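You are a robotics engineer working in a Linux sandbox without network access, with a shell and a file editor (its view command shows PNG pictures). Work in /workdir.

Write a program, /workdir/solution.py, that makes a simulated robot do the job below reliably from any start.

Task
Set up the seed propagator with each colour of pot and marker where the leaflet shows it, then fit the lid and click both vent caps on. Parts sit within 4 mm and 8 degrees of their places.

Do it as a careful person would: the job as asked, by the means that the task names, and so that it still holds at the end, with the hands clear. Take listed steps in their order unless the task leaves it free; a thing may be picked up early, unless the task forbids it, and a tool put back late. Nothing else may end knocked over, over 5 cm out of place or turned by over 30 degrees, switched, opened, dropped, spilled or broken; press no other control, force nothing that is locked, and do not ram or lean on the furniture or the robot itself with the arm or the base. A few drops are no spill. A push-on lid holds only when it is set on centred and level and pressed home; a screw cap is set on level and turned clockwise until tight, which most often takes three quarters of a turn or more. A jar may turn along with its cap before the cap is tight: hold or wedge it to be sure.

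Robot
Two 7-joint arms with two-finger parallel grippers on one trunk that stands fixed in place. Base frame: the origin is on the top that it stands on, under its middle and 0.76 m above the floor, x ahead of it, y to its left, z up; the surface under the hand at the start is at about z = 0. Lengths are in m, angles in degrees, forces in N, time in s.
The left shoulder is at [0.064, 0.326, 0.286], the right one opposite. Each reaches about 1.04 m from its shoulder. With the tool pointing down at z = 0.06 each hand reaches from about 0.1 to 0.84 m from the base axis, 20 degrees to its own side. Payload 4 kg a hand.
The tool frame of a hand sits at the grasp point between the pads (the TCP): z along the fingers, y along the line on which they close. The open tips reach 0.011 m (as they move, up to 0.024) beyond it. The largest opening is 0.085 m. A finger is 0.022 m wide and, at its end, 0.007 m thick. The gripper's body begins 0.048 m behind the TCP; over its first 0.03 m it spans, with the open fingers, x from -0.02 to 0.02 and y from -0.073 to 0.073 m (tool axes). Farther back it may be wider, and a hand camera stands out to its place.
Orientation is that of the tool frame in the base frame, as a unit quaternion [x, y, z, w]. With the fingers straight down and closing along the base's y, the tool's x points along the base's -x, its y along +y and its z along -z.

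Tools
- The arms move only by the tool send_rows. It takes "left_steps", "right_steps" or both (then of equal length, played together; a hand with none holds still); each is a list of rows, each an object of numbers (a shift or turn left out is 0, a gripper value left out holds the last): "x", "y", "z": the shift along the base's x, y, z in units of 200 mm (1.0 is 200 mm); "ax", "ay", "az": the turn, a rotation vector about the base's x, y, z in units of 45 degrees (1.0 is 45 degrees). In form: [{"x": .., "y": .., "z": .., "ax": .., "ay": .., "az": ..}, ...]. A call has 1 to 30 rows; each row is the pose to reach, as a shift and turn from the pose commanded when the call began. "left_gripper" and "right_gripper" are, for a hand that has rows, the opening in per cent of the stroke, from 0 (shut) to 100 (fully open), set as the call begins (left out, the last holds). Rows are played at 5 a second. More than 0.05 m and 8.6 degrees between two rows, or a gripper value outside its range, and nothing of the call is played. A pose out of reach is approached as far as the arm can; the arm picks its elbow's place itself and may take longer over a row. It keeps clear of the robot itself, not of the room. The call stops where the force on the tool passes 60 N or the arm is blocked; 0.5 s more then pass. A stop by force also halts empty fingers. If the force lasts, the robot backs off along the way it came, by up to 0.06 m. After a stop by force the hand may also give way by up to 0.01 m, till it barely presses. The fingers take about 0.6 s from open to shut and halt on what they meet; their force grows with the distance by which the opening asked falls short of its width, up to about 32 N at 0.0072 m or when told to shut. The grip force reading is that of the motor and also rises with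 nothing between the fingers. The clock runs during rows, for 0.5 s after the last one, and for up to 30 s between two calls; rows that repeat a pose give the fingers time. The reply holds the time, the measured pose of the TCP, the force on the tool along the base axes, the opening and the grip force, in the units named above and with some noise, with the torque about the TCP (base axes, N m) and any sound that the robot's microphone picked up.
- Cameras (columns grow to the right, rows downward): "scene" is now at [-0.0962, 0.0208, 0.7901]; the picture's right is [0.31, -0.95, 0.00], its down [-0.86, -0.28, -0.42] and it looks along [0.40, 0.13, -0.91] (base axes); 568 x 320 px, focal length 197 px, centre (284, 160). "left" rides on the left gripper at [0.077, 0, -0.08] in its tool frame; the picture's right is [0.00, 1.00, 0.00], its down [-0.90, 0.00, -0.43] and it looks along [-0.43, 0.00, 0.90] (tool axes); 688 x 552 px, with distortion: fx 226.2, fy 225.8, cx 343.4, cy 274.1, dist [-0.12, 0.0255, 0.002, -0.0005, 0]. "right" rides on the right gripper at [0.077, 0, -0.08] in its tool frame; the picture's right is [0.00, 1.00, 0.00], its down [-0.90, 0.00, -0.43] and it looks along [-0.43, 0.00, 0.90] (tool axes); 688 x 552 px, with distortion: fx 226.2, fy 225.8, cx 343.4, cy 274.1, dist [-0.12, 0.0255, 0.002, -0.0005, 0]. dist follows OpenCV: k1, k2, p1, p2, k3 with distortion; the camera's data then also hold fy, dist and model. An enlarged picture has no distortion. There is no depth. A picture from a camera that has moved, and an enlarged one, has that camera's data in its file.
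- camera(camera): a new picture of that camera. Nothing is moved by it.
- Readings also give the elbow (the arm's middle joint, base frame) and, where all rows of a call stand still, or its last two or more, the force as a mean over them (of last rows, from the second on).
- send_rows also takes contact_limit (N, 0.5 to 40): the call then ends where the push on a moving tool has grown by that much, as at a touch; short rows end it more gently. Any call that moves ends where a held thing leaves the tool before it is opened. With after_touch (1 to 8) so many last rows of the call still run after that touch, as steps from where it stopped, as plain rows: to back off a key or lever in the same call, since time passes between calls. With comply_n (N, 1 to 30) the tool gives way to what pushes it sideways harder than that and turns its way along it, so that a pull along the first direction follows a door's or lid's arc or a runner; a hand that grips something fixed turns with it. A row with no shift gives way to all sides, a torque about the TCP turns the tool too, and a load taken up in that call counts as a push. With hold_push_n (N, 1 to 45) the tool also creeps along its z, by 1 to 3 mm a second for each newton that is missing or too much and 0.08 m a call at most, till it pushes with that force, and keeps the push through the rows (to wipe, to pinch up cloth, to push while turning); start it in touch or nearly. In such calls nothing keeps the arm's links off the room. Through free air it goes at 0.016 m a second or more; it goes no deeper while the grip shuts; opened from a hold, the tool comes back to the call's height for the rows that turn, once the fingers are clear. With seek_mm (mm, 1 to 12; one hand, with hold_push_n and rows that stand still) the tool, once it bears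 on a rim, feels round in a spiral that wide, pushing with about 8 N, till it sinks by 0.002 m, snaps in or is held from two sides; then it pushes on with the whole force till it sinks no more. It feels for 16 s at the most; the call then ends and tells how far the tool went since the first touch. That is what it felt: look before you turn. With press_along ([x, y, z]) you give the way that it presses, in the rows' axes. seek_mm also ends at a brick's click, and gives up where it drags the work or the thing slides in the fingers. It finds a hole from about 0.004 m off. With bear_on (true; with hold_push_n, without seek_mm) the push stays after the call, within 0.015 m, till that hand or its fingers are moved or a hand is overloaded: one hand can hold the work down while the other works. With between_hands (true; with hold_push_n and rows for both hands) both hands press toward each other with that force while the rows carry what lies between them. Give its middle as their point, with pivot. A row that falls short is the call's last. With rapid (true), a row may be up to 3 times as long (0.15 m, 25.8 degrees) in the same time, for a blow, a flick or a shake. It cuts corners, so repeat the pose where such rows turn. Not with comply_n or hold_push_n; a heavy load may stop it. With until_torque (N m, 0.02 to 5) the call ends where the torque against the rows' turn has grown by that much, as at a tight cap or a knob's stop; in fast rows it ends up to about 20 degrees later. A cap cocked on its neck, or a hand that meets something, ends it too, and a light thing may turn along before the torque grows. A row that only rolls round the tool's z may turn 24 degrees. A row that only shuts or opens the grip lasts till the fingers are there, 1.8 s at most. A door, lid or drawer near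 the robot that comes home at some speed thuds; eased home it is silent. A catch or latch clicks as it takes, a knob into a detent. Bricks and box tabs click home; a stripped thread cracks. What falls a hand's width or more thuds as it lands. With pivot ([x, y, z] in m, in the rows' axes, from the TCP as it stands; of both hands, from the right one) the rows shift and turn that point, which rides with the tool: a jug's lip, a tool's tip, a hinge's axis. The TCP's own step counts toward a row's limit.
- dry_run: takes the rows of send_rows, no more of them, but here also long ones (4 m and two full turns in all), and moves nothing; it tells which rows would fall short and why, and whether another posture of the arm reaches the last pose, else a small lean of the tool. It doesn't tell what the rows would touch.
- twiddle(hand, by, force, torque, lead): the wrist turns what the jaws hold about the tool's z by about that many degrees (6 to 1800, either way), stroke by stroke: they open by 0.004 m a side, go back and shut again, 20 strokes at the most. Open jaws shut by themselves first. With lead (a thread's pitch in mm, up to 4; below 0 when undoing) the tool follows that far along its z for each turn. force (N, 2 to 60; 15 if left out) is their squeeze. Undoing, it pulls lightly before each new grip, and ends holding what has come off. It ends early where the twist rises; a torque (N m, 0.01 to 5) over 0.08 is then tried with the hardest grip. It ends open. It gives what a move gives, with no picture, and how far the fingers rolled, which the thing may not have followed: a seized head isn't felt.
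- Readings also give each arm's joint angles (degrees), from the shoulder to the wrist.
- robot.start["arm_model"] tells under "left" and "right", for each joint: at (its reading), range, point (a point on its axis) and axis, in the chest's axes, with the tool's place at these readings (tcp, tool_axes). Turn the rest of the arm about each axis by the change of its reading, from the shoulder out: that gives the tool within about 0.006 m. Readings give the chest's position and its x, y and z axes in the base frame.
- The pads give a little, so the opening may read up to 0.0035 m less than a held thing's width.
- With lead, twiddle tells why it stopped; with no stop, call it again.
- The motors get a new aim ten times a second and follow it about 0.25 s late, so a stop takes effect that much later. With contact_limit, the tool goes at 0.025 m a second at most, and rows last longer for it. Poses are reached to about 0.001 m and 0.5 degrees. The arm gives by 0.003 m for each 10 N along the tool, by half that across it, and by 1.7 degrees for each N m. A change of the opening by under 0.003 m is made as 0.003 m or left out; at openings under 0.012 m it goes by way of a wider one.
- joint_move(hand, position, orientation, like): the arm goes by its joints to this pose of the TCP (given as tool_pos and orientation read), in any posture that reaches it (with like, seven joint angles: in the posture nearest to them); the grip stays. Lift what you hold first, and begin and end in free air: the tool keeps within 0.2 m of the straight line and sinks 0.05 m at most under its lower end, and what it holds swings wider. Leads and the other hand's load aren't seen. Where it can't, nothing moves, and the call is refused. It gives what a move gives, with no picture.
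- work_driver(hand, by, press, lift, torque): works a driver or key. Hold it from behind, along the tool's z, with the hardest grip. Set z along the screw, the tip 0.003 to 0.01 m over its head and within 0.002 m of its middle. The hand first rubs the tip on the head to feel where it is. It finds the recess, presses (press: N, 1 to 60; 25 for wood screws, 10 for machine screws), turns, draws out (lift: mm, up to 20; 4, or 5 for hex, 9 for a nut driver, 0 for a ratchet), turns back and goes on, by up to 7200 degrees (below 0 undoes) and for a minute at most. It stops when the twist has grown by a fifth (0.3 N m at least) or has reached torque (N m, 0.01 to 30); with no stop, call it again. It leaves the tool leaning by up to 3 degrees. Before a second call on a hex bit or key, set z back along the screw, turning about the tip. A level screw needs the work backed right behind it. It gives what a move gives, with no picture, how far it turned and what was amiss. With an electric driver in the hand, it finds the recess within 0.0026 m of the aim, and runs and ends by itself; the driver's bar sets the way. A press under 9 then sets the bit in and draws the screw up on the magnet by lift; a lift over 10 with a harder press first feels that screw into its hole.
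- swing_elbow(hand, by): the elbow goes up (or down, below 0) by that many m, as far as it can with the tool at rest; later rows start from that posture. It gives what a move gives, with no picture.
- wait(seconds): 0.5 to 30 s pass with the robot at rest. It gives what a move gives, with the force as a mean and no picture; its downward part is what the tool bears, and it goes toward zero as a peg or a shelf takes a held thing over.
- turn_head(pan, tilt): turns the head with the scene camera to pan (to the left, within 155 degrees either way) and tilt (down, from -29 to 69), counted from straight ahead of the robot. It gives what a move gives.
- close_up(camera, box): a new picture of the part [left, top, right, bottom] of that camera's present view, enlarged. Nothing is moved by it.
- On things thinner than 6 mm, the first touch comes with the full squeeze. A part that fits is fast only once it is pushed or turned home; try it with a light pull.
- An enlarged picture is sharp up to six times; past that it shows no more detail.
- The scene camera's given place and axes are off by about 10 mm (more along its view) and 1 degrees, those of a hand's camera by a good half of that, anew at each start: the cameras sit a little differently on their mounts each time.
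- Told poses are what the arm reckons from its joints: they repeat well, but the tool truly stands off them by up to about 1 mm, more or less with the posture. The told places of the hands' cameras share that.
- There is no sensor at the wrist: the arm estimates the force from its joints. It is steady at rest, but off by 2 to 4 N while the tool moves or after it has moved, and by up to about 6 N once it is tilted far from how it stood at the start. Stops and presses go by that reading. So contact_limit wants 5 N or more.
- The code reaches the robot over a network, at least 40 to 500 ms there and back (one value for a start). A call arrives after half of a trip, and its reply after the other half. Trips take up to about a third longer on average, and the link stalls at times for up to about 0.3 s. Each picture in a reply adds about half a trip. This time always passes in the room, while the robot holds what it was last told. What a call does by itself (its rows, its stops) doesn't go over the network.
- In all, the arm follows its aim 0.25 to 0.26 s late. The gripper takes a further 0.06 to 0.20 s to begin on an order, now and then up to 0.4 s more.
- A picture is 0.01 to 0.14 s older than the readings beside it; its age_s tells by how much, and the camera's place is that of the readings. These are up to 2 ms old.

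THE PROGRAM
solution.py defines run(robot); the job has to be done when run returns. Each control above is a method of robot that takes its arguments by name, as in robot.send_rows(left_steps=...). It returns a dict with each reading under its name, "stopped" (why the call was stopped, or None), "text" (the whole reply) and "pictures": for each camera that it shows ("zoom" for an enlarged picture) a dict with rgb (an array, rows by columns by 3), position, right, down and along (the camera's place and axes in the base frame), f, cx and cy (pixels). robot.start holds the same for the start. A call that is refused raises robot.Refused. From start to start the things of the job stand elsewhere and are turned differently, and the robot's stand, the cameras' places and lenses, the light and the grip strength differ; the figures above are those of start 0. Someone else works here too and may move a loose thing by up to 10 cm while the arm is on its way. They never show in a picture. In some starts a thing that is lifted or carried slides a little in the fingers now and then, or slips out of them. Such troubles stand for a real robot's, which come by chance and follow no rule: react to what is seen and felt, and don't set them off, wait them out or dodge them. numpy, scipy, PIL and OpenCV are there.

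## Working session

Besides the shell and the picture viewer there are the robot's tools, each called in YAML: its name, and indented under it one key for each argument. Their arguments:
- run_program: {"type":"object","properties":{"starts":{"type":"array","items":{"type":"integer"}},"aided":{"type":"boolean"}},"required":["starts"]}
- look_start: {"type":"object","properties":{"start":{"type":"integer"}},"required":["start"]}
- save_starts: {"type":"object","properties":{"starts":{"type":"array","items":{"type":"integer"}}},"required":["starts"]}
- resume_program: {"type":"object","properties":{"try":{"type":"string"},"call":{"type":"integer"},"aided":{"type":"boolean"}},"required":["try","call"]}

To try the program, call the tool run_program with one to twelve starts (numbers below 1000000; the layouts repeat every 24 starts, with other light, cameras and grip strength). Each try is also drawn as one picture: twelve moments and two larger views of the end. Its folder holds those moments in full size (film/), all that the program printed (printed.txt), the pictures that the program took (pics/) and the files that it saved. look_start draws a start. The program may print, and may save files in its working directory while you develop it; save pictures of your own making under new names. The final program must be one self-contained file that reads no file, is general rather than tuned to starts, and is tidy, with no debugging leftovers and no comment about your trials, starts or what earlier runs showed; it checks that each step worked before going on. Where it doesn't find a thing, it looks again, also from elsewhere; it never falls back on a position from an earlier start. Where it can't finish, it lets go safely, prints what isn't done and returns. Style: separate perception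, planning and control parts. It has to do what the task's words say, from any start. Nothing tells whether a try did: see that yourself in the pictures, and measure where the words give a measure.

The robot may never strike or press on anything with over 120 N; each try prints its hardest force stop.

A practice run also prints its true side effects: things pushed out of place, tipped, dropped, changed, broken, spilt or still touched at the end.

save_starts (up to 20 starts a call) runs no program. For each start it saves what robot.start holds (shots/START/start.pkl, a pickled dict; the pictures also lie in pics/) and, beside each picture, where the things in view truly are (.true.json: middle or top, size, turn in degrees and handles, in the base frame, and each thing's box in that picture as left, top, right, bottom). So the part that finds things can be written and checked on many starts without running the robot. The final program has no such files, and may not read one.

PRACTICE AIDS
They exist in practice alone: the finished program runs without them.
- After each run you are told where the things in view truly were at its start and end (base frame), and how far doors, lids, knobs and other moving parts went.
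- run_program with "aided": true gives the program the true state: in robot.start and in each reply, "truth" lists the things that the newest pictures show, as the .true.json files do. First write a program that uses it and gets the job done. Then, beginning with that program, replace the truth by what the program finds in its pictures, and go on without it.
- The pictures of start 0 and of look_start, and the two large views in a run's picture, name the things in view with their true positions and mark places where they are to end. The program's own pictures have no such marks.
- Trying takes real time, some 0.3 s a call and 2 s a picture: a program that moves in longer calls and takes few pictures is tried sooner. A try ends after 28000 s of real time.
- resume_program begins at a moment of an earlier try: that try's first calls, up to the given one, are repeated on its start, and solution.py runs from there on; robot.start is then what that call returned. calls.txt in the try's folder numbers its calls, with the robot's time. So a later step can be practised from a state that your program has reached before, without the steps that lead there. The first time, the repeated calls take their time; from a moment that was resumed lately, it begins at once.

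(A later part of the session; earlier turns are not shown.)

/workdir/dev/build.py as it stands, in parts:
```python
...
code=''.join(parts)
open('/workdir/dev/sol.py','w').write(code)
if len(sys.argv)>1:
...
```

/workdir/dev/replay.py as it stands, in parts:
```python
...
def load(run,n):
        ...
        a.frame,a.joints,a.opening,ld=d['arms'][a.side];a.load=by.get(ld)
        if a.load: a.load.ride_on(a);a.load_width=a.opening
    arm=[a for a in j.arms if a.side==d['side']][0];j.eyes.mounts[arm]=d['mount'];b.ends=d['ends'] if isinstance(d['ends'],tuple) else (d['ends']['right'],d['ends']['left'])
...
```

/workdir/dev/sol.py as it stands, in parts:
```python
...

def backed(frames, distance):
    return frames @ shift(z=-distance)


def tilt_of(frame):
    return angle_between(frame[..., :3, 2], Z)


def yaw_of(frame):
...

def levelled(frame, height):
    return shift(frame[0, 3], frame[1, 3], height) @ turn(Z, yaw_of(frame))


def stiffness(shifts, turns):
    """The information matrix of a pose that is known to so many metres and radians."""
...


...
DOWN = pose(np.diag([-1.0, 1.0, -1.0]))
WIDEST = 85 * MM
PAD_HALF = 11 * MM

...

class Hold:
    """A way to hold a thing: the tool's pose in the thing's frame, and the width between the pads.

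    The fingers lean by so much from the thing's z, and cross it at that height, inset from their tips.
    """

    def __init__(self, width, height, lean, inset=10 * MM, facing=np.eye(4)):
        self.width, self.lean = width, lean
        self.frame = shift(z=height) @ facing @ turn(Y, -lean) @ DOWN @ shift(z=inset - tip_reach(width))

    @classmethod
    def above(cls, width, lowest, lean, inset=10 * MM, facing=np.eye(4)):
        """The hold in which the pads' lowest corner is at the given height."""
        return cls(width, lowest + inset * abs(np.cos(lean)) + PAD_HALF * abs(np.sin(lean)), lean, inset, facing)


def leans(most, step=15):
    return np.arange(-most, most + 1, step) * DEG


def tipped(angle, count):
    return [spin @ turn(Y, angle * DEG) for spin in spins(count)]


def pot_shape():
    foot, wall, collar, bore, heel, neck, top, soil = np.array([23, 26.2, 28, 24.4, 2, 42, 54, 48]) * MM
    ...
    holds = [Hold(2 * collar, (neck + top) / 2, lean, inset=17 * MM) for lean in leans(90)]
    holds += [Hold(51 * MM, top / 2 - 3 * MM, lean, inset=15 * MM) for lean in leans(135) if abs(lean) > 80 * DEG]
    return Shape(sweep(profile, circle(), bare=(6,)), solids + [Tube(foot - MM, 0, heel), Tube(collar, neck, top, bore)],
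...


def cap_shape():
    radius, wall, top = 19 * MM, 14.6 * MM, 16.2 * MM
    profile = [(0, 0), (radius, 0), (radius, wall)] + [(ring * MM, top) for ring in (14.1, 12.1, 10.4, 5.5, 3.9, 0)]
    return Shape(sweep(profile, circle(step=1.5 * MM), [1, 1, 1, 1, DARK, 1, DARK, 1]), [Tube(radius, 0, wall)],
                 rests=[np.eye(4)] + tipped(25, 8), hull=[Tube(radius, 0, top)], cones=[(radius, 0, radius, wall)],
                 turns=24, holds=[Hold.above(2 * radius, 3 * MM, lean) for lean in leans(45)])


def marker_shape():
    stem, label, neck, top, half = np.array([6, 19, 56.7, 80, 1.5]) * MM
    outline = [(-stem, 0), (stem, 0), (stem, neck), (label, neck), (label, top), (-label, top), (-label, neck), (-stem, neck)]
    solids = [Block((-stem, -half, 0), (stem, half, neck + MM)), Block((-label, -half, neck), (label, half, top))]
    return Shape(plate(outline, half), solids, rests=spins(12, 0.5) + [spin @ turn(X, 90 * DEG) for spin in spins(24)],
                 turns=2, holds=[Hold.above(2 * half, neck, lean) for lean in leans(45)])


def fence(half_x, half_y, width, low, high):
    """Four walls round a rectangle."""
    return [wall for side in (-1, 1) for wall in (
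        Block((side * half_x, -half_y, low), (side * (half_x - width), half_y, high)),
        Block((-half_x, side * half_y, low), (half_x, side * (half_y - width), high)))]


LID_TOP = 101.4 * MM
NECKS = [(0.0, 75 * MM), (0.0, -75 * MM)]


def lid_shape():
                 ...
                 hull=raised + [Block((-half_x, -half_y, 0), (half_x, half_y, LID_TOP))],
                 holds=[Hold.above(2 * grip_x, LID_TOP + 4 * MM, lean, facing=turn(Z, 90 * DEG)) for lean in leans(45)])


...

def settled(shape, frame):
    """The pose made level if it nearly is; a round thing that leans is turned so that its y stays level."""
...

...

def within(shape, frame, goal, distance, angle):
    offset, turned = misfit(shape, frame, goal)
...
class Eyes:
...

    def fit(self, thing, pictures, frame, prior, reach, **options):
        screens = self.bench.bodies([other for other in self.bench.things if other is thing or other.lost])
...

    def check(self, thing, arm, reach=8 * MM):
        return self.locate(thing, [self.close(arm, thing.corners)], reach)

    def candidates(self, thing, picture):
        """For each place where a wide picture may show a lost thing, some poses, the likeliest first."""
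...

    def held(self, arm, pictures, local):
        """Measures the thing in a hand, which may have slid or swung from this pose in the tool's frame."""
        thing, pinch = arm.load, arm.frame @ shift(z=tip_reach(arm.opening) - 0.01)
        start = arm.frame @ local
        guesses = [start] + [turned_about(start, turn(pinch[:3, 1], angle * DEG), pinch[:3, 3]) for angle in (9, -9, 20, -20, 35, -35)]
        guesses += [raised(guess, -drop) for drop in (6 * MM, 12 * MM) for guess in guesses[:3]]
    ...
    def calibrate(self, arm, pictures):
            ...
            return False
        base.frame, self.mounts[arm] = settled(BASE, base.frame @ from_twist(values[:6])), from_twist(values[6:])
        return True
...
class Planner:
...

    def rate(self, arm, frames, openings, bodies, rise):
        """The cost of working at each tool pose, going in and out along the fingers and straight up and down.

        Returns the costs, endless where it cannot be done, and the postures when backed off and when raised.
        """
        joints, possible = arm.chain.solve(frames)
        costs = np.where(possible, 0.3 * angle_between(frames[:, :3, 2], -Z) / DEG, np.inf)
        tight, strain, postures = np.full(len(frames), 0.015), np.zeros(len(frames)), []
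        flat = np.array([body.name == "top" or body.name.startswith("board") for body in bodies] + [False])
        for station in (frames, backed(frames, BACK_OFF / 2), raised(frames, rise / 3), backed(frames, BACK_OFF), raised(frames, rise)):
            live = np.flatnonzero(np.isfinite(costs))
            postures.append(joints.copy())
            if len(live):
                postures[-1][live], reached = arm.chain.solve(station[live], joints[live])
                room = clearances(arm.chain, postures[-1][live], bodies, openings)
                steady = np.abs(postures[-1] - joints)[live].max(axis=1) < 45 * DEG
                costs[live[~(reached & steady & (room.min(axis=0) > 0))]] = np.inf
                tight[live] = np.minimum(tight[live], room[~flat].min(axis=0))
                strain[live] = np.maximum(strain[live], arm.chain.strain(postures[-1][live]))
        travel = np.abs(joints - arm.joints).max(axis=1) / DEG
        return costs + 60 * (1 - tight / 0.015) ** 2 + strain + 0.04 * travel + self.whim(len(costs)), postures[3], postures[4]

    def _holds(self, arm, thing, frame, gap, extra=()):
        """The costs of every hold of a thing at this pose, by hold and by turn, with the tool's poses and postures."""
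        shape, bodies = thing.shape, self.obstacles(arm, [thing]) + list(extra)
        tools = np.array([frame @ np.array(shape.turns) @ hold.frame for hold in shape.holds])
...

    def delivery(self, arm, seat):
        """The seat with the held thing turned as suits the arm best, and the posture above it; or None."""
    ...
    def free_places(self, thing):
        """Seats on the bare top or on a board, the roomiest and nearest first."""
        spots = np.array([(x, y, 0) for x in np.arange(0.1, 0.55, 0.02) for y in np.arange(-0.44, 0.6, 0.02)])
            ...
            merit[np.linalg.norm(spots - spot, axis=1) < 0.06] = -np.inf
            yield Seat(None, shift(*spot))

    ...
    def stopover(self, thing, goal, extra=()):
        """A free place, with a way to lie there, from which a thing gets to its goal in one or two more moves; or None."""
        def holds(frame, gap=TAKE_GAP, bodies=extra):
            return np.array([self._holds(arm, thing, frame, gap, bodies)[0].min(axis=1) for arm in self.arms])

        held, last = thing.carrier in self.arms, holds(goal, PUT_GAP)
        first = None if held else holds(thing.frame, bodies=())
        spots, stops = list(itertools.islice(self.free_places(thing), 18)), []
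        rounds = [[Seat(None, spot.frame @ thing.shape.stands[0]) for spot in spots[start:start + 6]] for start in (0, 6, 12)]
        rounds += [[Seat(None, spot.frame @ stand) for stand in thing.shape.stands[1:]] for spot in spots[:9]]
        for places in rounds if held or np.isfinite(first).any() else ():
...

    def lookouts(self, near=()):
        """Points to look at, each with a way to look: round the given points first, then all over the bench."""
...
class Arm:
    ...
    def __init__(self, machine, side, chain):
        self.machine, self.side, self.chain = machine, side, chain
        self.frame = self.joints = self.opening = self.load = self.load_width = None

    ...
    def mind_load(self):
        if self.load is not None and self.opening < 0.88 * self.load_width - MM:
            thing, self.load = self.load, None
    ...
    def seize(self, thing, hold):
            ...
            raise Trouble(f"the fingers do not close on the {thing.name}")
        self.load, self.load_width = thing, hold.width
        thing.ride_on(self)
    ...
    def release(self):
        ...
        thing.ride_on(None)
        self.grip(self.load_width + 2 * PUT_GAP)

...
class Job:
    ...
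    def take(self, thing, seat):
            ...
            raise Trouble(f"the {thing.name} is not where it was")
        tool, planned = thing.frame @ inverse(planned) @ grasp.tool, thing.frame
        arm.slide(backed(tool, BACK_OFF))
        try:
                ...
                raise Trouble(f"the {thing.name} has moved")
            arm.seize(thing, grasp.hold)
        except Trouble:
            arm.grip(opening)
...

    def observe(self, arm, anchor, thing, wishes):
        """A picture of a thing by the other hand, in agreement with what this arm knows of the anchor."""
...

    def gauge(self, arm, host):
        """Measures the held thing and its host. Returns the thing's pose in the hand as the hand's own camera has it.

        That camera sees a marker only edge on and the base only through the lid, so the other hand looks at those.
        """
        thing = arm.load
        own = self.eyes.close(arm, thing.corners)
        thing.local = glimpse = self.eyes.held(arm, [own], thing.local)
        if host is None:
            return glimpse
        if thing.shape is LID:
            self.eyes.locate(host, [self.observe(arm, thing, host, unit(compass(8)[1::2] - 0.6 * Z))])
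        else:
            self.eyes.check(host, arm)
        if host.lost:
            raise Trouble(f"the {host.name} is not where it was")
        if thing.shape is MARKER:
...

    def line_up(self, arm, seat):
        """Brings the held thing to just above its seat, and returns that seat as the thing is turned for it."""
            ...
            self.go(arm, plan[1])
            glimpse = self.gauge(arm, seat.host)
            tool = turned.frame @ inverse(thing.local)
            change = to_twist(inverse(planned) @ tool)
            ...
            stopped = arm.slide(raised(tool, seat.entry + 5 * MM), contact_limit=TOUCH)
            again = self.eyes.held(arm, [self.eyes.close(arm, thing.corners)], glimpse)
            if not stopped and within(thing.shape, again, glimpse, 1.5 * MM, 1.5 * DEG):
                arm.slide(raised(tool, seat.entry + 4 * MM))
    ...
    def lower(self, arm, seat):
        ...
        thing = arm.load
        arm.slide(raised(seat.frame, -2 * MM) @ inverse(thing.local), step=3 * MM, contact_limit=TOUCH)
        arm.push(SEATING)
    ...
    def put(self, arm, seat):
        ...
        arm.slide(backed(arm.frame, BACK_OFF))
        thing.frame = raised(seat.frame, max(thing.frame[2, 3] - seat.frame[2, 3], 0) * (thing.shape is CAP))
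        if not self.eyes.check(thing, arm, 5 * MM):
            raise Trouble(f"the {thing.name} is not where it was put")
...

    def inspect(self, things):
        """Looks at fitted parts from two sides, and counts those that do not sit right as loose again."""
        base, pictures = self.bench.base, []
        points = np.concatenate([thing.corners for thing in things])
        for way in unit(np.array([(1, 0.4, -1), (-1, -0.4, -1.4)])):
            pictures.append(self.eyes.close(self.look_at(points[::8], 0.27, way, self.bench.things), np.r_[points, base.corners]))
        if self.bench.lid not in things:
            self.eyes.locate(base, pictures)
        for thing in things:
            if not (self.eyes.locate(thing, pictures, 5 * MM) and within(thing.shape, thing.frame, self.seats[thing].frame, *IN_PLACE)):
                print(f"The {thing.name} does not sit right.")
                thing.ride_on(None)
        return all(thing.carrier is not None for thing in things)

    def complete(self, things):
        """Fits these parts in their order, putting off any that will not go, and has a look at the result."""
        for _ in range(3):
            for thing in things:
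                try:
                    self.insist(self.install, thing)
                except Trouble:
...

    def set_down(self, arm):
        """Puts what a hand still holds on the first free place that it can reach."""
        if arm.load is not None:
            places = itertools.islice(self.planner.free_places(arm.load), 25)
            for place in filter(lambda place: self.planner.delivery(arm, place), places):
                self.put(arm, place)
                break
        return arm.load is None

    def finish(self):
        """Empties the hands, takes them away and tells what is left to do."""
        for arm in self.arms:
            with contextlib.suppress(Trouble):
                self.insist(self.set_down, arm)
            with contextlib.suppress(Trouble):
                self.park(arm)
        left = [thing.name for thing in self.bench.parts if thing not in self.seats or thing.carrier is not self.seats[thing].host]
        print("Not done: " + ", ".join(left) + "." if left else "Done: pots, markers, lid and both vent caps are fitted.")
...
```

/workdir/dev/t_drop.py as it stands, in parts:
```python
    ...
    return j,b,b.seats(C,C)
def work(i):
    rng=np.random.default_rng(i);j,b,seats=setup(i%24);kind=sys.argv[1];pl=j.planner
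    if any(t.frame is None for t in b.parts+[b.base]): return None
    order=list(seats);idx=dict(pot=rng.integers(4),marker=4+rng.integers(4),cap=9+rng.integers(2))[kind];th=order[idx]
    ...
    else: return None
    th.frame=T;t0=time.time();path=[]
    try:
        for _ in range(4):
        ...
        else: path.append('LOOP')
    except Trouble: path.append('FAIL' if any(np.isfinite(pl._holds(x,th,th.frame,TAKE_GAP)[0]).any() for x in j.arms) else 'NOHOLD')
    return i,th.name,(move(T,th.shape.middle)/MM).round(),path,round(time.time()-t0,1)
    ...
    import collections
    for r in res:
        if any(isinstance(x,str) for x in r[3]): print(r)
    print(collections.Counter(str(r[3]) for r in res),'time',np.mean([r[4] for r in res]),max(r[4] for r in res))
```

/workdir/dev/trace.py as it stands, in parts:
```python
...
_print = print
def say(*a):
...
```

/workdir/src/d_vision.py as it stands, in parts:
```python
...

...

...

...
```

View /tmp/a.png

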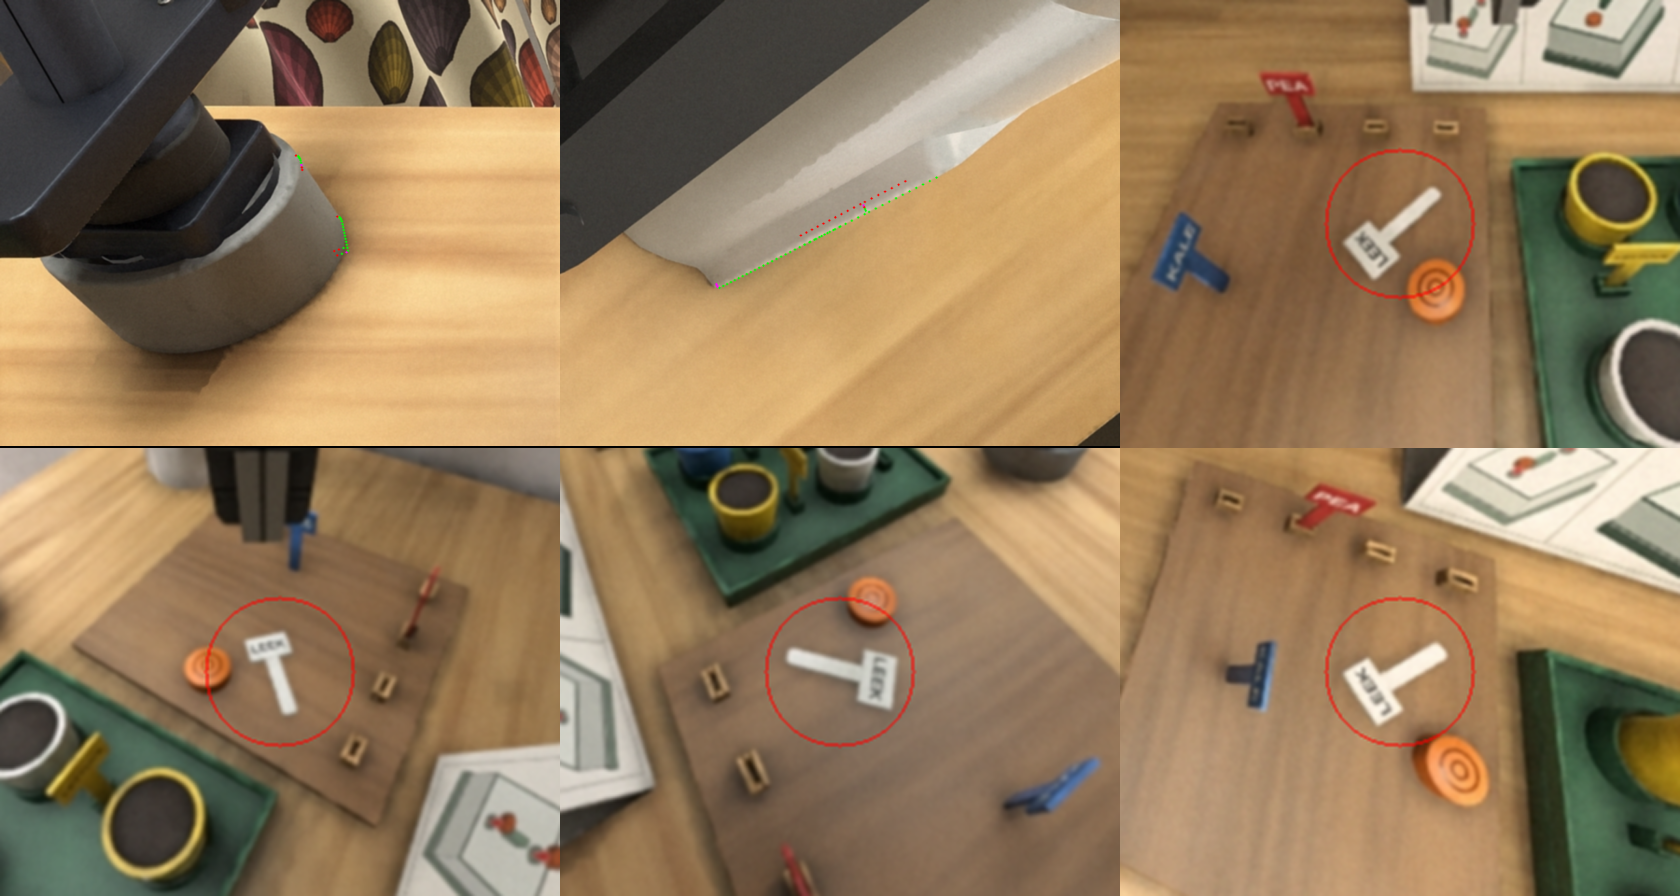

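```bash
cd /workdir; cat > /tmp/e.py <<'E'
import sys;sys.path.insert(0,'/workdir/dev')
from ed import *
between("class Hold:","def leans(",'''class Hold:
    """A way to hold a thing: the tool's pose in the thing's frame, and the width between the pads.

    The fingers lean by so much from the thing's z. The pinch is where they cross it: at that height, so far inset
    from their tips and aside of their middle. A grazing hold has only a corner of each pad on a flat thing that lies.
    """

    def __init__(self, width, height, lean, inset=10 * MM, facing=np.eye(4), aside=0.0):
        self.width, self.lean, self.grazing = width, lean, inset < 0
        self.pinch = shift(x=aside, z=tip_reach(width) - inset)
        self.frame = shift(z=height) @ facing @ turn(Y, -lean) @ DOWN @ inverse(self.pinch)
        self.cost = 0.25 * abs(lean) / DEG

    @classmethod
    def up_to(cls, width, limit, lean, facing=np.eye(4)):
        """The hold in which the pads come along the thing's z as far as the given height."""
        ahead = 10 * MM * np.cos(lean) + PAD_HALF * abs(np.sin(lean)) * np.sign(np.cos(lean))
        return cls(width, limit + ahead, lean, facing=facing)

    @classmethod
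    def by_corner(cls, width, height, lean, facing):
        return cls(width, height, lean, -3 * MM, facing, -PAD_HALF * np.sign(np.round(np.sin(2 * lean), 3)))


''')
between("def leans(","def tipped(",'''def leans(most, least=0):
    return [angle * DEG for angle in range(-most, most + 1, 15) if abs(angle) >= least]


''')
sub("for lean in leans(135) if abs(lean) > 80 * DEG]","for lean in leans(135, 90)]")
between("def cap_shape","def fence(",'''def cap_shape():
    radius, bore, depth, wall, top = np.array([19, 15, 11, 14.6, 16.2]) * MM
    profile = [(0, depth), (bore, depth), (bore, 0), (radius, 0), (radius, wall)]
    profile += [(ring * MM, top) for ring in (14.1, 12.1, 10.4, 5.5, 3.9, 0)]
    holds = [Hold.up_to(2 * radius, 3 * MM, lean) for lean in leans(45)]
    holds += [Hold.up_to(2 * radius, top - 4 * MM, lean) for lean in leans(180, 135)]
    holds += [Hold(2 * radius, wall / 2, lean) for lean in leans(90, 90)]
    stands = [np.eye(4)] + tipped(90, 8) + tipped(180, 1)
    return Shape(sweep(profile, circle(step=1.5 * MM), [1] * 6 + [DARK, 1, DARK, 1]),
                 [Tube(radius, 0, wall, bore), Tube(radius, depth, wall)], hull=[Tube(radius, 0, top)],
                 rests=stands + tipped(25, 8), stands=stands, cones=[(radius, 0, radius, wall)], turns=24, holds=holds)


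def marker_shape():
    """It is held by its edges, so that the hand's camera faces it."""
    stem, label, neck, top, half = np.array([6, 19, 56.7, 80, 1.5]) * MM
    outline = [(-stem, 0), (stem, 0), (stem, neck), (label, neck), (label, top), (-label, top), (-label, neck), (-stem, neck)]
    solids = [Block((-stem, -half, 0), (stem, half, neck + MM)), Block((-label, -half, neck), (label, half, top))]
    holds = [Hold.up_to(2 * label, neck + 3 * MM, lean, ACROSS) for lean in leans(45)]
    holds += [Hold.by_corner(2 * side, height * MM, lean, ACROSS)
              for side, height in ((label, 69), (stem, 38), (stem, 14)) for lean in leans(135, 45)]
    lying = turn(X, 90 * DEG)
    return Shape(plate(outline, half), solids, rests=spins(12, 0.5) + [spin @ lying for spin in spins(24)],
                 stands=[spin @ lying for spin in spins(8)], turns=2, holds=holds)


''')
sub("Hold.above(2 * grip_x, LID_TOP + 4 * MM, lean, facing=turn(Z, 90 * DEG))","Hold.up_to(2 * grip_x, LID_TOP + 4 * MM, lean, ACROSS)",
"WIDEST = 85 * MM\n","ACROSS = turn(Z, 90 * DEG)\nWIDEST = 85 * MM\n",
"quality > 0.68 and","quality > 0.72 and")
between("def levelled(","def stiffness(",'''def squared(frame, about):
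    """The pose turned about a point until the axis that is nearest to upright is upright."""
    up = frame[:3, np.argmax(np.abs(frame[2, :3]))]
    return turned_about(frame, aligning(up * np.sign(up[2]), Z), move(frame, about))


''')
between("def settled(","def within(",'''def evened(shape, frame):
    """The pose of a round thing that leans, turned about its axis until its y is level."""
    across = np.cross(Z, frame[:3, 2])
    if shape.round and np.linalg.norm(across) > 0.2:
        return pose(np.c_[np.cross(unit(across), frame[:3, 2]), unit(across), frame[:3, 2]], frame[:3, 3])
    return frame


def motion(shape, old, new):
    """The least motion that takes a thing from one pose to one that looks like the other."""
    if shape.round:
        return shift(*new[:3, 3]) @ aligning(old[:3, 2], new[:3, 2]) @ shift(*-old[:3, 3])
    return max((new @ spin @ inverse(old) for spin in shape.turns), key=np.trace)


def misfit(shape, frame, goal):
    """How far a thing's middle is from where the goal has it, and by what angle it is turned from it."""
    offset = np.linalg.norm(move(frame, shape.middle) - move(goal, shape.middle))
    return offset, np.linalg.norm(to_twist(motion(shape, frame, goal))[3:])


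''')
between("    def fit(self, thing","    def check(self",'''    def screens(self, thing):
        """The things that may hide this one."""
        return self.bench.bodies([thing, *self.bench.boards, *(other for other in self.bench.things if other.lost)])

    def fit(self, thing, pictures, frame, prior, reach):
        screens = self.screens(thing)
        if thing.shape is MARKER and thing.carrier not in self.machine.arms and tilt_of(frame) < 20 * DEG:
            screens.append(Body("holder", frame, [HOLDER]))
        return fit(thing.shape, thing.colour, frame, pictures, screens, prior, reach)

    def resting(self, thing, pictures, frame, reach, upward):
        """Fits a thing that rests near this pose, about so far above or below it at most; level, if it seems to be."""
        shape = thing.shape
        found = self.fit(thing, pictures, frame, grounded(frame, upward, (0.3 if shape.reach > 0.1 else 4) * DEG), reach)
        found.frame = evened(shape, found.frame)
        level = squared(found.frame, shape.middle)
        if found.quality > 0.3 and misfit(shape, level, found.frame)[1] < 5 * DEG:
            again = self.fit(thing, pictures, level, grounded(level, upward, 0.1 * DEG), 1.5 * MM)
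            again.frame = squared(again.frame, shape.middle)
            if again.quality > found.quality - 0.1:
                return again
        return found

    def locate(self, thing, pictures, reach=8 * MM):
        """Measures a thing near where it is thought to rest, and tells whether it is there."""
        found = best_of(self.resting(thing, pictures, thing.frame, share * reach, 2 * MM) for share in (1, 0.4, 2))
        thing.lost = not found.good
        if found.good:
            thing.frame = found.frame
        return found.good

''')
between("    def candidates(self","    def held(self",'''    def on_top(self, thing, frame, eye):
        """The pose moved toward the eye until the thing is no longer sunk into what it may have fallen on."""
        bench = self.bench
        under = [other.body() for other in (bench.base, bench.lid, *bench.boards) if not other.lost]
        frames = np.array([shift(*step * unit(eye - frame[:3, 3])) @ frame for step in np.arange(0, 0.15, 0.004)])
        points = move(frames, thing.shape.surface)
        free = np.all([body.distance(points, 0).min(axis=1) > -2 * MM for body in under], axis=0)
        return frames[np.argmax(free)] if under and thing.shape.reach < 0.1 else frame

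    def candidates(self, thing, picture):
        """For each place where a wide picture may show a lost thing, some poses, the likeliest first."""
        bench, shape = self.bench, thing.shape
        known = [other for other in bench.things if not other.lost and other not in bench.boards]
        alike = [other.body() for other in known if other.colour == thing.colour or other is bench.leaflet
                 or (other is bench.lid and thing.colour == "white")]
        upward = shape.floor + MM
        for place in search(shape, thing.colour, picture, [other.body() for other in known], alike):
            if shape is BASE:
                place += [frame @ turn(Z, np.pi) for frame in place[:2]]
            if shape.round:
                middle = shift(*move(place[0], shape.middle)[:2], shape.floor)
                place += [middle @ rest for rest in shape.rests if abs(rest[2, 2]) > 0.999]
            place = [self.on_top(thing, frame, picture.eye) for frame in place]
            guesses = [self.resting(thing, [picture], frame, max(shape.reach / 8, 8 * MM), upward) for frame in place]
            guesses.sort(key=lambda guess: -guess.quality)
            if guesses[0].quality > 0.35 and self.in_sight(thing, picture, guesses[0].frame):
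                yield [guess.frame for guess in guesses] + place

    def in_sight(self, thing, picture, frame):
        """Whether enough of a thing at this pose would show to tell it from anything else."""
        points = move(frame, thing.shape.surface)
        edge_on = thing.shape is MARKER and abs(unit(move(inverse(frame), picture.eye) - MARKER.middle)[1]) < 0.2
        return points[:, 2].min() > -0.012 and not edge_on and picture.shows(points, self.screens(thing)).mean() > 0.4

    def spot(self, thing, arm, picture):
        """Searches a wide picture for a lost thing, and makes sure of it in an enlarged one. Tells whether it is found."""
        for frames in self.candidates(thing, picture):
            zoom = self.close(arm, move(frames[0], thing.shape.corners))
            found = best_of(self.resting(thing, [zoom], frame, 8 * MM, thing.shape.floor + MM) for frame in frames)
            if found.good and self.in_sight(thing, zoom, found.frame):
                thing.frame, thing.lost = found.frame, False
                return True
        return False

''')
sub("thing, pinch = arm.load, arm.frame @ shift(z=tip_reach(arm.opening) - 0.01)","thing, pinch = arm.load, arm.frame @ arm.hold.pinch",
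"settled(BASE, base.frame @ from_twist(values[:6]))","squared(base.frame @ from_twist(values[:6]), BASE.middle)",
"reach=6 * MM, expected=None):","reach=6 * MM):",
"""    prior tells how firmly the pose is held to the expected one (by default the given one). Blur may swell
    or shrink all outlines alike; that is a seventh unknown.
    \"\"\"
    expected = frame if expected is None else expected
""","""    prior tells how firmly it is held to that pose. Blur may swell or shrink all outlines alike; that is
    a seventh unknown.
    \"\"\"
    expected = frame
""",
"self.load = self.load_width = None","self.load = self.hold = None",
"0.88 * self.load_width - MM","0.88 * self.hold.width - MM",
"self.load, self.load_width = thing, hold.width","self.load, self.hold = thing, hold",
"self.grip(self.load_width + 2 * PUT_GAP)","self.grip(self.hold.width + 2 * PUT_GAP)")
sub('dev/replay.py',"a.load_width=a.opening","a.hold=Hold(a.opening,0,0)")
# planning
between("    def _holds(","    def delivery(",'''    def _holds(self, arm, thing, frame, taking=True, extra=()):
        """The costs of every hold of a thing at this pose, by hold and by turn, with the tool's poses and postures."""
        shape, bodies = thing.shape, self.obstacles(arm, [thing]) + list(extra)
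        tools = np.array([frame @ np.array(shape.turns) @ hold.frame for hold in shape.holds])
        widths, count = np.array([hold.width for hold in shape.holds]), len(shape.turns)
        costs, postures = np.zeros((len(widths), count)), np.zeros((len(widths), count, 7))
        for width in set(widths):
            openings = [width, width + 2 * (TAKE_GAP if taking else PUT_GAP)]
            rated = self.rate(arm, tools[widths == width].reshape(-1, 4, 4), openings, bodies, rise_to_carry(shape, frame))
            costs[widths == width], postures[widths == width] = rated[0].reshape(-1, count), rated[1].reshape(-1, count, 7)
        upright = taking and abs(frame[2, 1]) < 0.8
        return costs + [[np.inf if hold.grazing and upright else hold.cost] for hold in shape.holds], tools, postures

    def grasp(self, thing, start, goal, extra=()):
        """The best way, if any, to take a thing at one pose such that the same hand can put it at another."""
        options = []
        for arm in self.arms:
            costs, tools, postures = self._holds(arm, thing, start, True, extra)
            if np.isfinite(costs).any():
                costs += self._holds(arm, thing, goal, False, extra)[0].min(axis=1, keepdims=True)
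                best = np.unravel_index(np.argmin(costs), costs.shape)
                options.append(Grasp(costs[best], arm, thing.shape.holds[best[0]], tools[best], postures[best]))
        return min((option for option in options if np.isfinite(option.cost)), key=lambda option: option.cost, default=None)

''')
sub("""        def holds(frame, gap=TAKE_GAP, bodies=extra):
            return np.array([self._holds(arm, thing, frame, gap, bodies)[0].min(axis=1) for arm in self.arms])

        held, last = thing.carrier in self.arms, holds(goal, PUT_GAP)""","""        def holds(frame, taking=True, bodies=extra):
            return np.array([self._holds(arm, thing, frame, taking, bodies)[0].min(axis=1) for arm in self.arms])

        held, last = thing.carrier in self.arms, holds(goal, taking=False)""",
'''"""Seats on the bare top or on a board, the roomiest and nearest first."""''','''"""Points just above the bare top or a board, as poses, the roomiest and nearest first."""''',
"yield Seat(None, shift(*spot))","yield shift(*spot + 2 * MM * Z)",
"Seat(None, spot.frame @ thing.shape.stands[0])","Seat(None, spot @ thing.shape.stands[0])",
"Seat(None, spot.frame @ stand)","Seat(None, spot @ stand)",
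"    def lookouts(self",'''    def drop_off(self, arm):
        """The posture above a free place where the held thing can be put down, if need be turned as it is; or None."""
        shape = arm.load.shape
        spots = list(itertools.islice(self.free_places(arm.load), 9))
        stands = shape.stands + [shape.resting(spin @ pose(arm.load.frame[:3, :3])) for spin in spins(4)]
        plans = (self.delivery(arm, Seat(None, spot @ stand)) for stand in stands for spot in spots)
        return next((plan[1] for plan in plans if plan), None)

    def lookouts(self''')
# job
sub("""        tool, planned = thing.frame @ inverse(planned) @ grasp.tool, thing.frame
""","""        tool, planned = motion(thing.shape, planned, thing.frame) @ grasp.tool, thing.frame
""","""            arm.seize(thing, grasp.hold)
""","""            if grasp.hold.grazing:
                arm.slide(raised(tool, -10 * MM), step=2.5 * MM, contact_limit=TOUCH)
                arm.slide(backed(arm.frame, tip_reach(grasp.hold.width) - tip_reach(opening)))
            arm.seize(thing, grasp.hold)
""")
between("    def observe(self","    def line_up(",'''    def gauge(self, arm, host):
        """Measures the held thing and its host. The lid hides the base from its own hand, so the other one looks."""
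        thing = arm.load
        thing.local = self.eyes.held(arm, [self.eyes.close(arm, thing.corners)])
        if host is None:
            return
        if thing.shape is LID:
            observer = self.look_at(move(host.frame, host.shape.surface), 0.36, unit(compass(8)[1::2] - 0.6 * Z), [host])
            self.eyes.locate(host, [self.eyes.anchored(observer, thing, host)])
            self.park(observer)
        else:
            self.eyes.check(host, arm)
        if host.lost:
            raise Trouble(f"the {host.name} is not where it was")

''')
sub("            glimpse = self.gauge(arm, seat.host)\n","            self.gauge(arm, seat.host)\n",
"again = self.eyes.held(arm, [self.eyes.close(arm, thing.corners)], glimpse)","again = self.eyes.held(arm, [self.eyes.close(arm, thing.corners)])",
"within(thing.shape, again, glimpse, 1.5","within(thing.shape, again, thing.local, 1.5",
"def held(self, arm, pictures, local):","def held(self, arm, pictures):",
"which may have slid or swung from this pose in the tool's frame.","which may have slid or swung. Returns its pose in the tool's frame.",
"        start = arm.frame @ local\n","        start = thing.frame\n",
"        arm.slide(raised(seat.frame, -2 * MM) @ inverse(thing.local)","        arm.slide(raised(seat.frame, -3 * MM) @ inverse(thing.local)",
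"""        thing.frame = raised(seat.frame, max(thing.frame[2, 3] - seat.frame[2, 3], 0) * (thing.shape is CAP))
""","""        thing.frame = raised(seat.frame, (thing.frame[2, 3] - seat.frame[2, 3]) * (thing.shape is CAP or seat.host is None))
""")
between("    def inspect(self","    def complete(",'''    def inspect(self, things):
        """Looks at fitted parts from one side after another, and counts those not seen to sit right as loose again."""
        base, doubtful = self.bench.base, list(things)
        for way in unit(np.array([(1, 0.4, -1), (-1, -0.4, -1.4), (0.6, -0.8, -1.2), (-0.6, 0.8, -1.2)])):
            if doubtful:
                points = np.concatenate([thing.corners for thing in doubtful])
                arm = self.look_at(points[::8], 0.27, way, self.bench.things)
                if self.bench.lid in things or self.eyes.check(base, arm):
                    doubtful = [thing for thing in doubtful if not self.sits_right(thing, arm)]
        for thing in doubtful:
            print(f"The {thing.name} does not sit right.")
            thing.ride_on(None)
        return not doubtful

    def sits_right(self, thing, arm):
        goal = self.seats[thing].frame
        thing.frame = goal
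        return self.eyes.check(thing, arm, 5 * MM) and within(thing.shape, thing.frame, goal, *IN_PLACE)

''')
between("    def set_down(self","    def finish(",'''    def set_down(self, arm):
        """Lowers what a hand still holds until it touches, at a free place if there is one, and lets go."""
        thing = arm.load
        if thing is not None:
            with contextlib.suppress(Trouble):
                posture = self.planner.drop_off(arm)
                if posture is not None:
                    self.go(arm, posture)
        if arm.load is not None:
            above = arm.frame
            arm.slide(raised(above, -2 * MM - thing.corners[:, 2].min()), contact_limit=TOUCH)
            arm.release()
            thing.lost = True
            arm.slide(above)
        return True

''')
sub('dev/trace.py',"""def _(o, s, arm, pics, local):
    _last.clear()
    try: r = o(s, arm, pics, local)""","""def _(o, s, arm, pics):
    _last.clear(); local = arm.load.local
    try: r = o(s, arm, pics)""",
"                if reply.get('stopped') and","                if _S['clock'] > LIMIT: raise _Late()\n                if reply.get('stopped') and",
"_print = print\n","_print = print\nLIMIT = 1500\nclass _Late(Exception): pass\n_run = run\ndef run(robot):\n    try: _run(robot)\n    except _Late: print('TIME LIMIT')\n")
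E
python3 /tmp/e.py; python3 dev/build.py; grep -n "yaw_of\|levelled\|settled\|load_width" src/*.py dev/trace.py | cut -c1-100
cat > /tmp/sp.py <<'E'
import sys;sys.path.insert(0,'/workdir/dev')
from replay import *
run,name,n0,cnt=sys.argv[1],sys.argv[2],int(sys.argv[3]),int(sys.argv[4])
for n in numbers(run):
    if n>=n0 and cnt:
        j,a,p=load(run,n)
        if j.wide:
            cnt-=1;th=j.by[name];th.lost=True
            print(n,j.truth.get(name,{}).get('centre'),[(move(f[0],th.shape.middle)/MM,round(tilt_of(f[0])/DEG)) for f in j.eyes.candidates(th,p)])
E
python3 /tmp/sp.py 012_start60 "white marker" 290 8
```

```text
src/a_geometry.py:113:def yaw_of(frame):
dev/trace.py:44:    if not t: return f"at {mid / MM} tilt {tilt_of(frame) / DEG:.1f} yaw {yaw_of(fra
dev/trace.py:45:    return f"err {(mid - t['centre']) / MM} tilt {tilt_of(frame) / DEG:.1f}/{t.get('
293 [0.326, 0.099, 0.012] [(array([324.9,  98.4,  12.2]), 90), (array([291.5, 102.5,  48.2]), 0), (array([285.4, 138.7,  11.2]), 90)]
297 [0.326, 0.099, 0.012] [(array([323.3,  99.6,   7.4]), 90), (array([331.6,  82.1,  47.4]), 6), (array([-39.3, -46.9,   5.8]), 90)]
302 [0.326, 0.099, 0.012] []
310 [0.326, 0.099, 0.012] [(array([326.5,  94.4,   7.8]), 90), (array([309.4, 139.8,  49.6]), 0), (array([619.6,  89.9,   3.5]), 90), (array([286.4, 134.5,   8. ]), 90)]
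315 [0.326, 0.099, 0.012] [(array([324.8,  98.5,  12.2]), 90), (array([285.6,  94.4,  44.6]), 0), (array([285.2, 138.4,  11.2]), 90), (array([294.3,  98.8,  11.8]), 90)]
321 [0.326, 0.099, 0.012] []
325 [0.326, 0.099, 0.012] [(array([102.6, 281. ,  46.6]), 4)]
331 [0.326, 0.099, 0.012] [(array([323.2,  97.7,  13.1]), 90), (array([273.5,  91.8,  48.5]), 0)]
```

```bash
cd /workdir; cat > /tmp/e.py <<'E'
import sys;sys.path.insert(0,'/workdir/dev')
from ed import *
between("def yaw_of(","def squared(","")
sub('dev/trace.py',"def tw(T)","def yaw_of(T): return np.arctan2(T[1, 0], T[0, 0])\ndef tw(T)")
sub('dev/replay.py',"def tw(T)","def yaw_of(T): return np.arctan2(T[1, 0], T[0, 0])\ndef tw(T)")
sub('dev/t_drop.py',"th.frame,TAKE_GAP)","th.frame)")
E
python3 /tmp/e.py; python3 dev/build.py; time python3 dev/t_drop.py pot 48;  time python3 dev/t_drop.py marker 48; time python3 dev/t_drop.py cap 24
```

```text
(4, 'white pot', array([203., 127.,  26.]), ['NOHOLD'], 1.7)
(9, 'blue pot', array([447.,  37.,  26.]), ['NOHOLD'], 1.7)
(11, 'yellow pot', array([352., 369.,  36.]), ['NOHOLD'], 1.9)
(21, 'blue pot', array([462., 115.,  26.]), ['NOHOLD'], 2.0)
(24, 'blue pot', array([429., 331.,  26.]), ['NOHOLD'], 1.4)
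(25, 'white pot', array([176.,  45.,  26.]), ['NOHOLD'], 1.7)
(26, 'red pot', array([353., 432.,  26.]), ['NOHOLD'], 1.6)
(29, 'red pot', array([357., 342.,  26.]), ['NOHOLD'], 1.8)
(31, 'white pot', array([177., 129.,  26.]), ['NOHOLD'], 1.9)
(37, 'yellow pot', array([365., 405.,  26.]), ['NOHOLD'], 1.4)
(40, 'white pot', array([124., 407.,  26.]), ['NOHOLD'], 1.5)
(41, 'white pot', array([211., 169.,  26.]), ['NOHOLD'], 1.7)
(43, 'white pot', array([101.,  58.,  26.]), ['NOHOLD'], 1.7)
Counter({'[0]': 15, '[83]': 14, "['NOHOLD']": 13, '[]': 3, '[83, 83]': 2, '[83, 0]': 1}) time 7.1937500000000005 22.8
(0, 'white marker', array([396., 196.,   2.]), ['FAIL'], 8.0)
(1, 'white marker', array([329.,  81.,   2.]), ['FAIL'], 12.3)
(2, 'blue marker', array([402., 437.,   2.]), ['FAIL'], 9.9)
(3, 'yellow marker', array([353., 337.,   2.]), ['NOHOLD'], 0.4)
(4, 'red marker', array([305., 245.,   2.]), ['FAIL'], 12.7)
(5, 'red marker', array([307., 269.,   2.]), ['FAIL'], 10.8)
(6, 'white marker', array([334.,  60.,  12.]), ['FAIL'], 12.9)
(7, 'white marker', array([435., 148.,  12.]), ['FAIL'], 11.4)
(8, 'blue marker', array([362.,  93.,   2.]), ['FAIL'], 9.5)
(9, 'red marker', array([492., 425.,   2.]), ['NOHOLD'], 0.4)
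(10, 'red marker', array([366., 186.,   2.]), ['FAIL'], 12.0)
(11, 'yellow marker', array([408., 130.,   2.]), ['FAIL'], 10.5)
(12, 'blue marker', array([417., 242.,   2.]), ['NOHOLD'], 0.6)
(13, 'red marker', array([379., 318.,   2.]), ['FAIL'], 14.7)
(14, 'red marker', array([470.,  25.,   2.]), ['FAIL'], 15.9)
(15, 'white marker', array([300., 232.,   2.]), ['FAIL'], 9.8)
(16, 'white marker', array([422., 331.,  12.]), ['FAIL'], 11.9)
(17, 'red marker', array([436., 297.,   2.]), ['FAIL'], 14.8)
(18, 'blue marker', array([321., 327.,   2.]), ['FAIL'], 10.3)
(19, 'blue marker', array([345., 196.,   2.]), ['FAIL'], 14.8)
(20, 'blue marker', array([402., 242.,  12.]), ['FAIL'], 14.0)
(21, 'red marker', array([369., 342.,   2.]), ['FAIL'], 10.8)
(22, 'blue marker', array([364., 397.,   2.]), ['FAIL'], 12.1)
(23, 'white marker', array([396., 171.,  12.]), ['FAIL'], 10.3)
(24, 'blue marker', array([341., 412.,   2.]), ['FAIL'], 10.8)
(25, 'yellow marker', array([261.,  79.,   2.]), ['FAIL'], 15.2)
(26, 'blue marker', array([452., 507.,   2.]), ['FAIL'], 11.2)
(27, 'white marker', array([334., 192.,   2.]), ['FAIL'], 11.3)
(28, 'red marker', array([348., 246.,   2.]), ['FAIL'], 14.7)
(29, 'yellow marker', array([381., 239.,   2.]), ['NOHOLD'], 0.5)
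(30, 'yellow marker', array([386., 104.,  12.]), ['FAIL'], 13.7)
(31, 'red marker', array([415., 197.,  12.]), ['FAIL'], 14.5)
(32, 'yellow marker', array([364., 117.,   2.]), ['FAIL'], 11.0)
(33, 'blue marker', array([419., 240.,  12.]), ['NOHOLD'], 0.5)
(34, 'yellow marker', array([400., 211.,   2.]), ['FAIL'], 10.7)
(35, 'blue marker', array([307., 153.,  12.]), ['FAIL'], 13.0)
(36, 'yellow marker', array([275.,  75.,   2.]), ['FAIL'], 13.8)
(37, 'white marker', array([413., 201.,   2.]), ['FAIL'], 11.5)
(38, 'blue marker', array([265., 128.,   2.]), ['FAIL'], 13.0)
(39, 'white marker', array([334., 251.,   2.]), ['FAIL'], 10.0)
(40, 'white marker', array([443., 232.,   2.]), ['FAIL'], 11.3)
(41, 'red marker', array([404., 197.,   2.]), ['FAIL'], 15.6)
(42, 'red marker', array([410., 278.,   2.]), ['FAIL'], 9.4)
(43, 'white marker', array([318., 110.,   2.]), ['FAIL'], 14.0)
(44, 'yellow marker', array([399.,  60.,  12.]), ['FAIL'], 13.5)
(45, 'white marker', array([299., 204.,   2.]), ['NOHOLD'], 0.5)
(47, 'white marker', array([164., 119.,   2.]), ['FAIL'], 9.7)
Counter({"['FAIL']": 41, "['NOHOLD']": 6, '[90]': 1}) time 10.479166666666666 15.9
Still running in the background as job /tmp/bash_jobs.1000/14b818113da4 (pid 5168).
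real	3m0.136s
user	5m48.688s
sys	0m1.860s

real	4m19.537s
user	8m25.869s
sys	0m1.165s
```

```bash
cd /workdir; cat > dev/why.py <<'E'
"""why.py kind i [put]: why the holds of t_drop case i fail"""
import sys;sys.path.insert(0,'/workdir/dev')
from t_drop import *
def why(j,th,arm,frame,gap,extra=()):
    sh=th.shape;bodies=j.planner.obstacles(arm,[th])+list(extra);names=[x.name for x in bodies]+['self']
    for h in sh.holds:
        best=[]
        T=frame@np.array(sh.turns)@h.frame;q,ok=arm.chain.solve(T)
        for k in np.flatnonzero(ok):
            worst=(1,'')
            for i,S in enumerate((T[k:k+1],backed(T[k:k+1],BACK_OFF),raised(T[k:k+1],rise_to_carry(sh,frame)))):
                q2,ok2=arm.chain.solve(S,q[k:k+1]);room=clearances(arm.chain,q2,bodies,[h.width,h.width+2*gap])[:,0]
                worst=min(worst,(-.5,f'ik{i}') if not ok2[0] else (-.4,f'jump{i}') if np.abs(q2-q[k]).max()>45*DEG else (room.min(),f"{i}:{names[room.argmin()]}"))
            best.append(worst)
        best.sort(reverse=True)
        if best and best[0][0]>-.03 or best and best[0][0]<-.3: print(arm.side,f"w{h.width/MM:.0f} l{h.lean/DEG:.0f} g{int(h.grazing)}",[(round(r/MM),n) for r,n in best[:3]])
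if __name__=='__main__':
    j,b,seats,th=case(sys.argv[1],int(sys.argv[2]))
    print(th.middle/MM,th.frame[:3,2],[(t.name,(t.middle/MM).round()) for t in b.things if t.frame is not None and t is not th and np.linalg.norm(t.middle-th.middle)<.2])
    for arm in j.arms: why(j,th,arm,*((seats[th].frame,PUT_GAP) if len(sys.argv)>3 else (th.frame,TAKE_GAP)))
E
cat > /tmp/e.py <<'E'
import sys;sys.path.insert(0,'/workdir/dev')
from ed import *
sub('dev/t_drop.py',"""def work(i):
    rng=np.random.default_rng(i);j,b,seats=setup(i%24);kind=sys.argv[1];pl=j.planner
""","""def case(kind,i):
    rng=np.random.default_rng(i);j,b,seats=setup(i%24)
""","""    th.frame=T;t0=time.time();path=[]
""","""    th.frame=T;return j,b,seats,th
def work(i):
    c=case(sys.argv[1],i)
    if c is None: return None
    j,b,seats,th=c;pl=j.planner;T=th.frame;t0=time.time();path=[]
""","    for r in res:\n        if any(isinstance(x,str) for x in r[3]): print(r)\n","    print([(r[0],r[3][-1][0]) for r in res if any(isinstance(x,str) for x in r[3])])\n")
E
python3 /tmp/e.py; python3 dev/why.py marker 4 put | head -50; cat /tmp/bash_jobs.1000/14b818113da4/stdout | tail -8
```

```text
[304.7 245.    1.5] [-0.2  1.   0. ] [('vent cap 1', array([310., 196.,  18.])), ('vent cap 2', array([215., 173.,  18.]))]
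left w38 l-30 g0 [(20, '0:red pot'), (-57, '1:mast')]
left w38 l-15 g0 [(17, '0:red pot'), (16, '0:red pot')]
left w38 l0 g0 [(15, '0:red pot'), (15, '0:red pot')]
left w38 l15 g0 [(17, '0:red pot'), (16, '0:red pot')]
left w38 l30 g0 [(17, '0:blue marker'), (-57, '1:mast')]
left w12 l-75 g1 [(-500, 'ik1')]
left w12 l-75 g1 [(-500, 'ik1')]
right w38 l-30 g0 [(20, '0:red pot'), (-31, '1:mast')]
right w38 l-15 g0 [(17, '0:red pot'), (16, '0:red pot')]
right w38 l0 g0 [(15, '0:red pot'), (15, '0:red pot')]
right w38 l15 g0 [(17, '0:red pot'), (16, '0:red pot')]
right w38 l30 g0 [(17, '0:blue marker'), (-31, '1:mast')]
right w38 l-90 g1 [(-500, 'ik1')]
right w38 l-75 g1 [(-500, 'ik1'), (-500, 'ik1')]
right w38 l-45 g1 [(-30, '2:mast'), (-61, '1:drawers')]
right w38 l45 g1 [(-30, '2:mast'), (-61, '1:drawers')]
right w12 l-90 g1 [(-500, 'ik1')]
right w12 l-75 g1 [(-500, 'ik1'), (-500, 'ik1')]
(40, 'white marker', array([443., 232.,   2.]), ['FAIL'], 11.3)
(41, 'red marker', array([404., 197.,   2.]), ['FAIL'], 15.6)
(42, 'red marker', array([410., 278.,   2.]), ['FAIL'], 9.4)
(43, 'white marker', array([318., 110.,   2.]), ['FAIL'], 14.0)
(44, 'yellow marker', array([399.,  60.,  12.]), ['FAIL'], 13.5)
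(45, 'white marker', array([299., 204.,   2.]), ['NOHOLD'], 0.5)
(47, 'white marker', array([164., 119.,   2.]), ['FAIL'], 9.7)
Counter({"['FAIL']": 41, "['NOHOLD']": 6, '[90]': 1}) time 10.479166666666666 15.9
```

```bash
cd /workdir; kill -- -$(cat /tmp/bash_jobs.1000/14b818113da4/pid) 2>/dev/null; cat > /tmp/e.py <<'E'
import sys;sys.path.insert(0,'/workdir/dev')
from ed import *
between("def backed(","def tilt_of(",'''def backed(frames, distance):
    """Tool poses moved upward, but such that what is between the fingers stays midway between them."""
    across, moved = frames[..., :3, 1], np.array(frames)
    moved[..., :3, 3] += distance * unit(Z - across[..., 2:] * across)
    return moved


''')
between("    def rate(self","    def _holds(",'''    def rate(self, arm, frames, openings, bodies, rise):
        """The cost of working at each tool pose, coming from above and leaving upward by so much.

        Returns the costs, endless where it cannot be done, and the postures when backed off and when raised.
        """
        costs = np.where((frames[:, 2, 2] < -0.2) & (np.abs(frames[:, 2, 1]) < 0.55), 0.3 * (np.pi - tilt_of(frames)) / DEG, np.inf)
        tight, strain, postures = np.full(len(frames), 0.015), np.zeros(len(frames)), [arm.chain.guess(frames)]
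        flat = np.array([body.name == "top" or body.name.startswith("board") for body in bodies] + [False])
        for station in (frames, backed(frames, BACK_OFF / 3), backed(frames, BACK_OFF), raised(frames, rise)):
            live = np.flatnonzero(np.isfinite(costs))
            postures.append(postures[-1].copy())
            if len(live):
                postures[-1][live], reached = arm.chain.solve(station[live], postures[-2][live])
                steady = np.abs(postures[-1] - postures[1])[live].max(axis=1) < 45 * DEG
                costs[live[~(reached & steady)]] = np.inf
                live = live[reached & steady]
            if len(live):
                room = clearances(arm.chain, postures[-1][live], bodies, openings)
                costs[live[room.min(axis=0) <= 0]] = np.inf
                tight[live] = np.minimum(tight[live], room[~flat].min(axis=0))
                strain[live] = np.maximum(strain[live], arm.chain.strain(postures[-1][live]))
        travel = np.abs(postures[1] - arm.joints).max(axis=1) / DEG
        return costs + 60 * (1 - tight / 0.015) ** 2 + strain + 0.04 * travel + self.whim(len(costs)), postures[3], postures[4]

''')
sub("for lean in leans(135, 45)]","for lean in leans(135, 45 if side == stem else 30)]",
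"arm.slide(backed(arm.frame, tip_reach(grasp.hold.width) - tip_reach(opening)))","arm.slide(raised(arm.frame, (tip_reach(opening) - tip_reach(grasp.hold.width)) * tool[2, 2]))")
E
python3 /tmp/e.py; python3 dev/build.py; time python3 dev/t_drop.py marker 24;time python3 dev/t_drop.py pot 48
```

```text
[(1, 'F'), (3, 'N'), (9, 'N'), (12, 'F'), (19, 'F')]
Counter({'[90]': 15, "['FAIL']": 3, '[90, 90]': 3, "['NOHOLD']": 2, '[]': 1}) time 2.466666666666667 10.7
[(4, 'N'), (9, 'N'), (11, 'N'), (21, 'N'), (24, 'N'), (25, 'N'), (26, 'N'), (29, 'N'), (31, 'N'), (37, 'N'), (40, 'N'), (41, 'N'), (43, 'N')]
Counter({'[0]': 16, "['NOHOLD']": 13, '[]': 8, '[83]': 7, '[83, 83]': 2, '[83, 0]': 2}) time 2.6625 10.1
real	0m32.153s
user	1m2.001s
sys	0m0.553s

real	1m8.539s
user	2m13.508s
sys	0m1.022s
```

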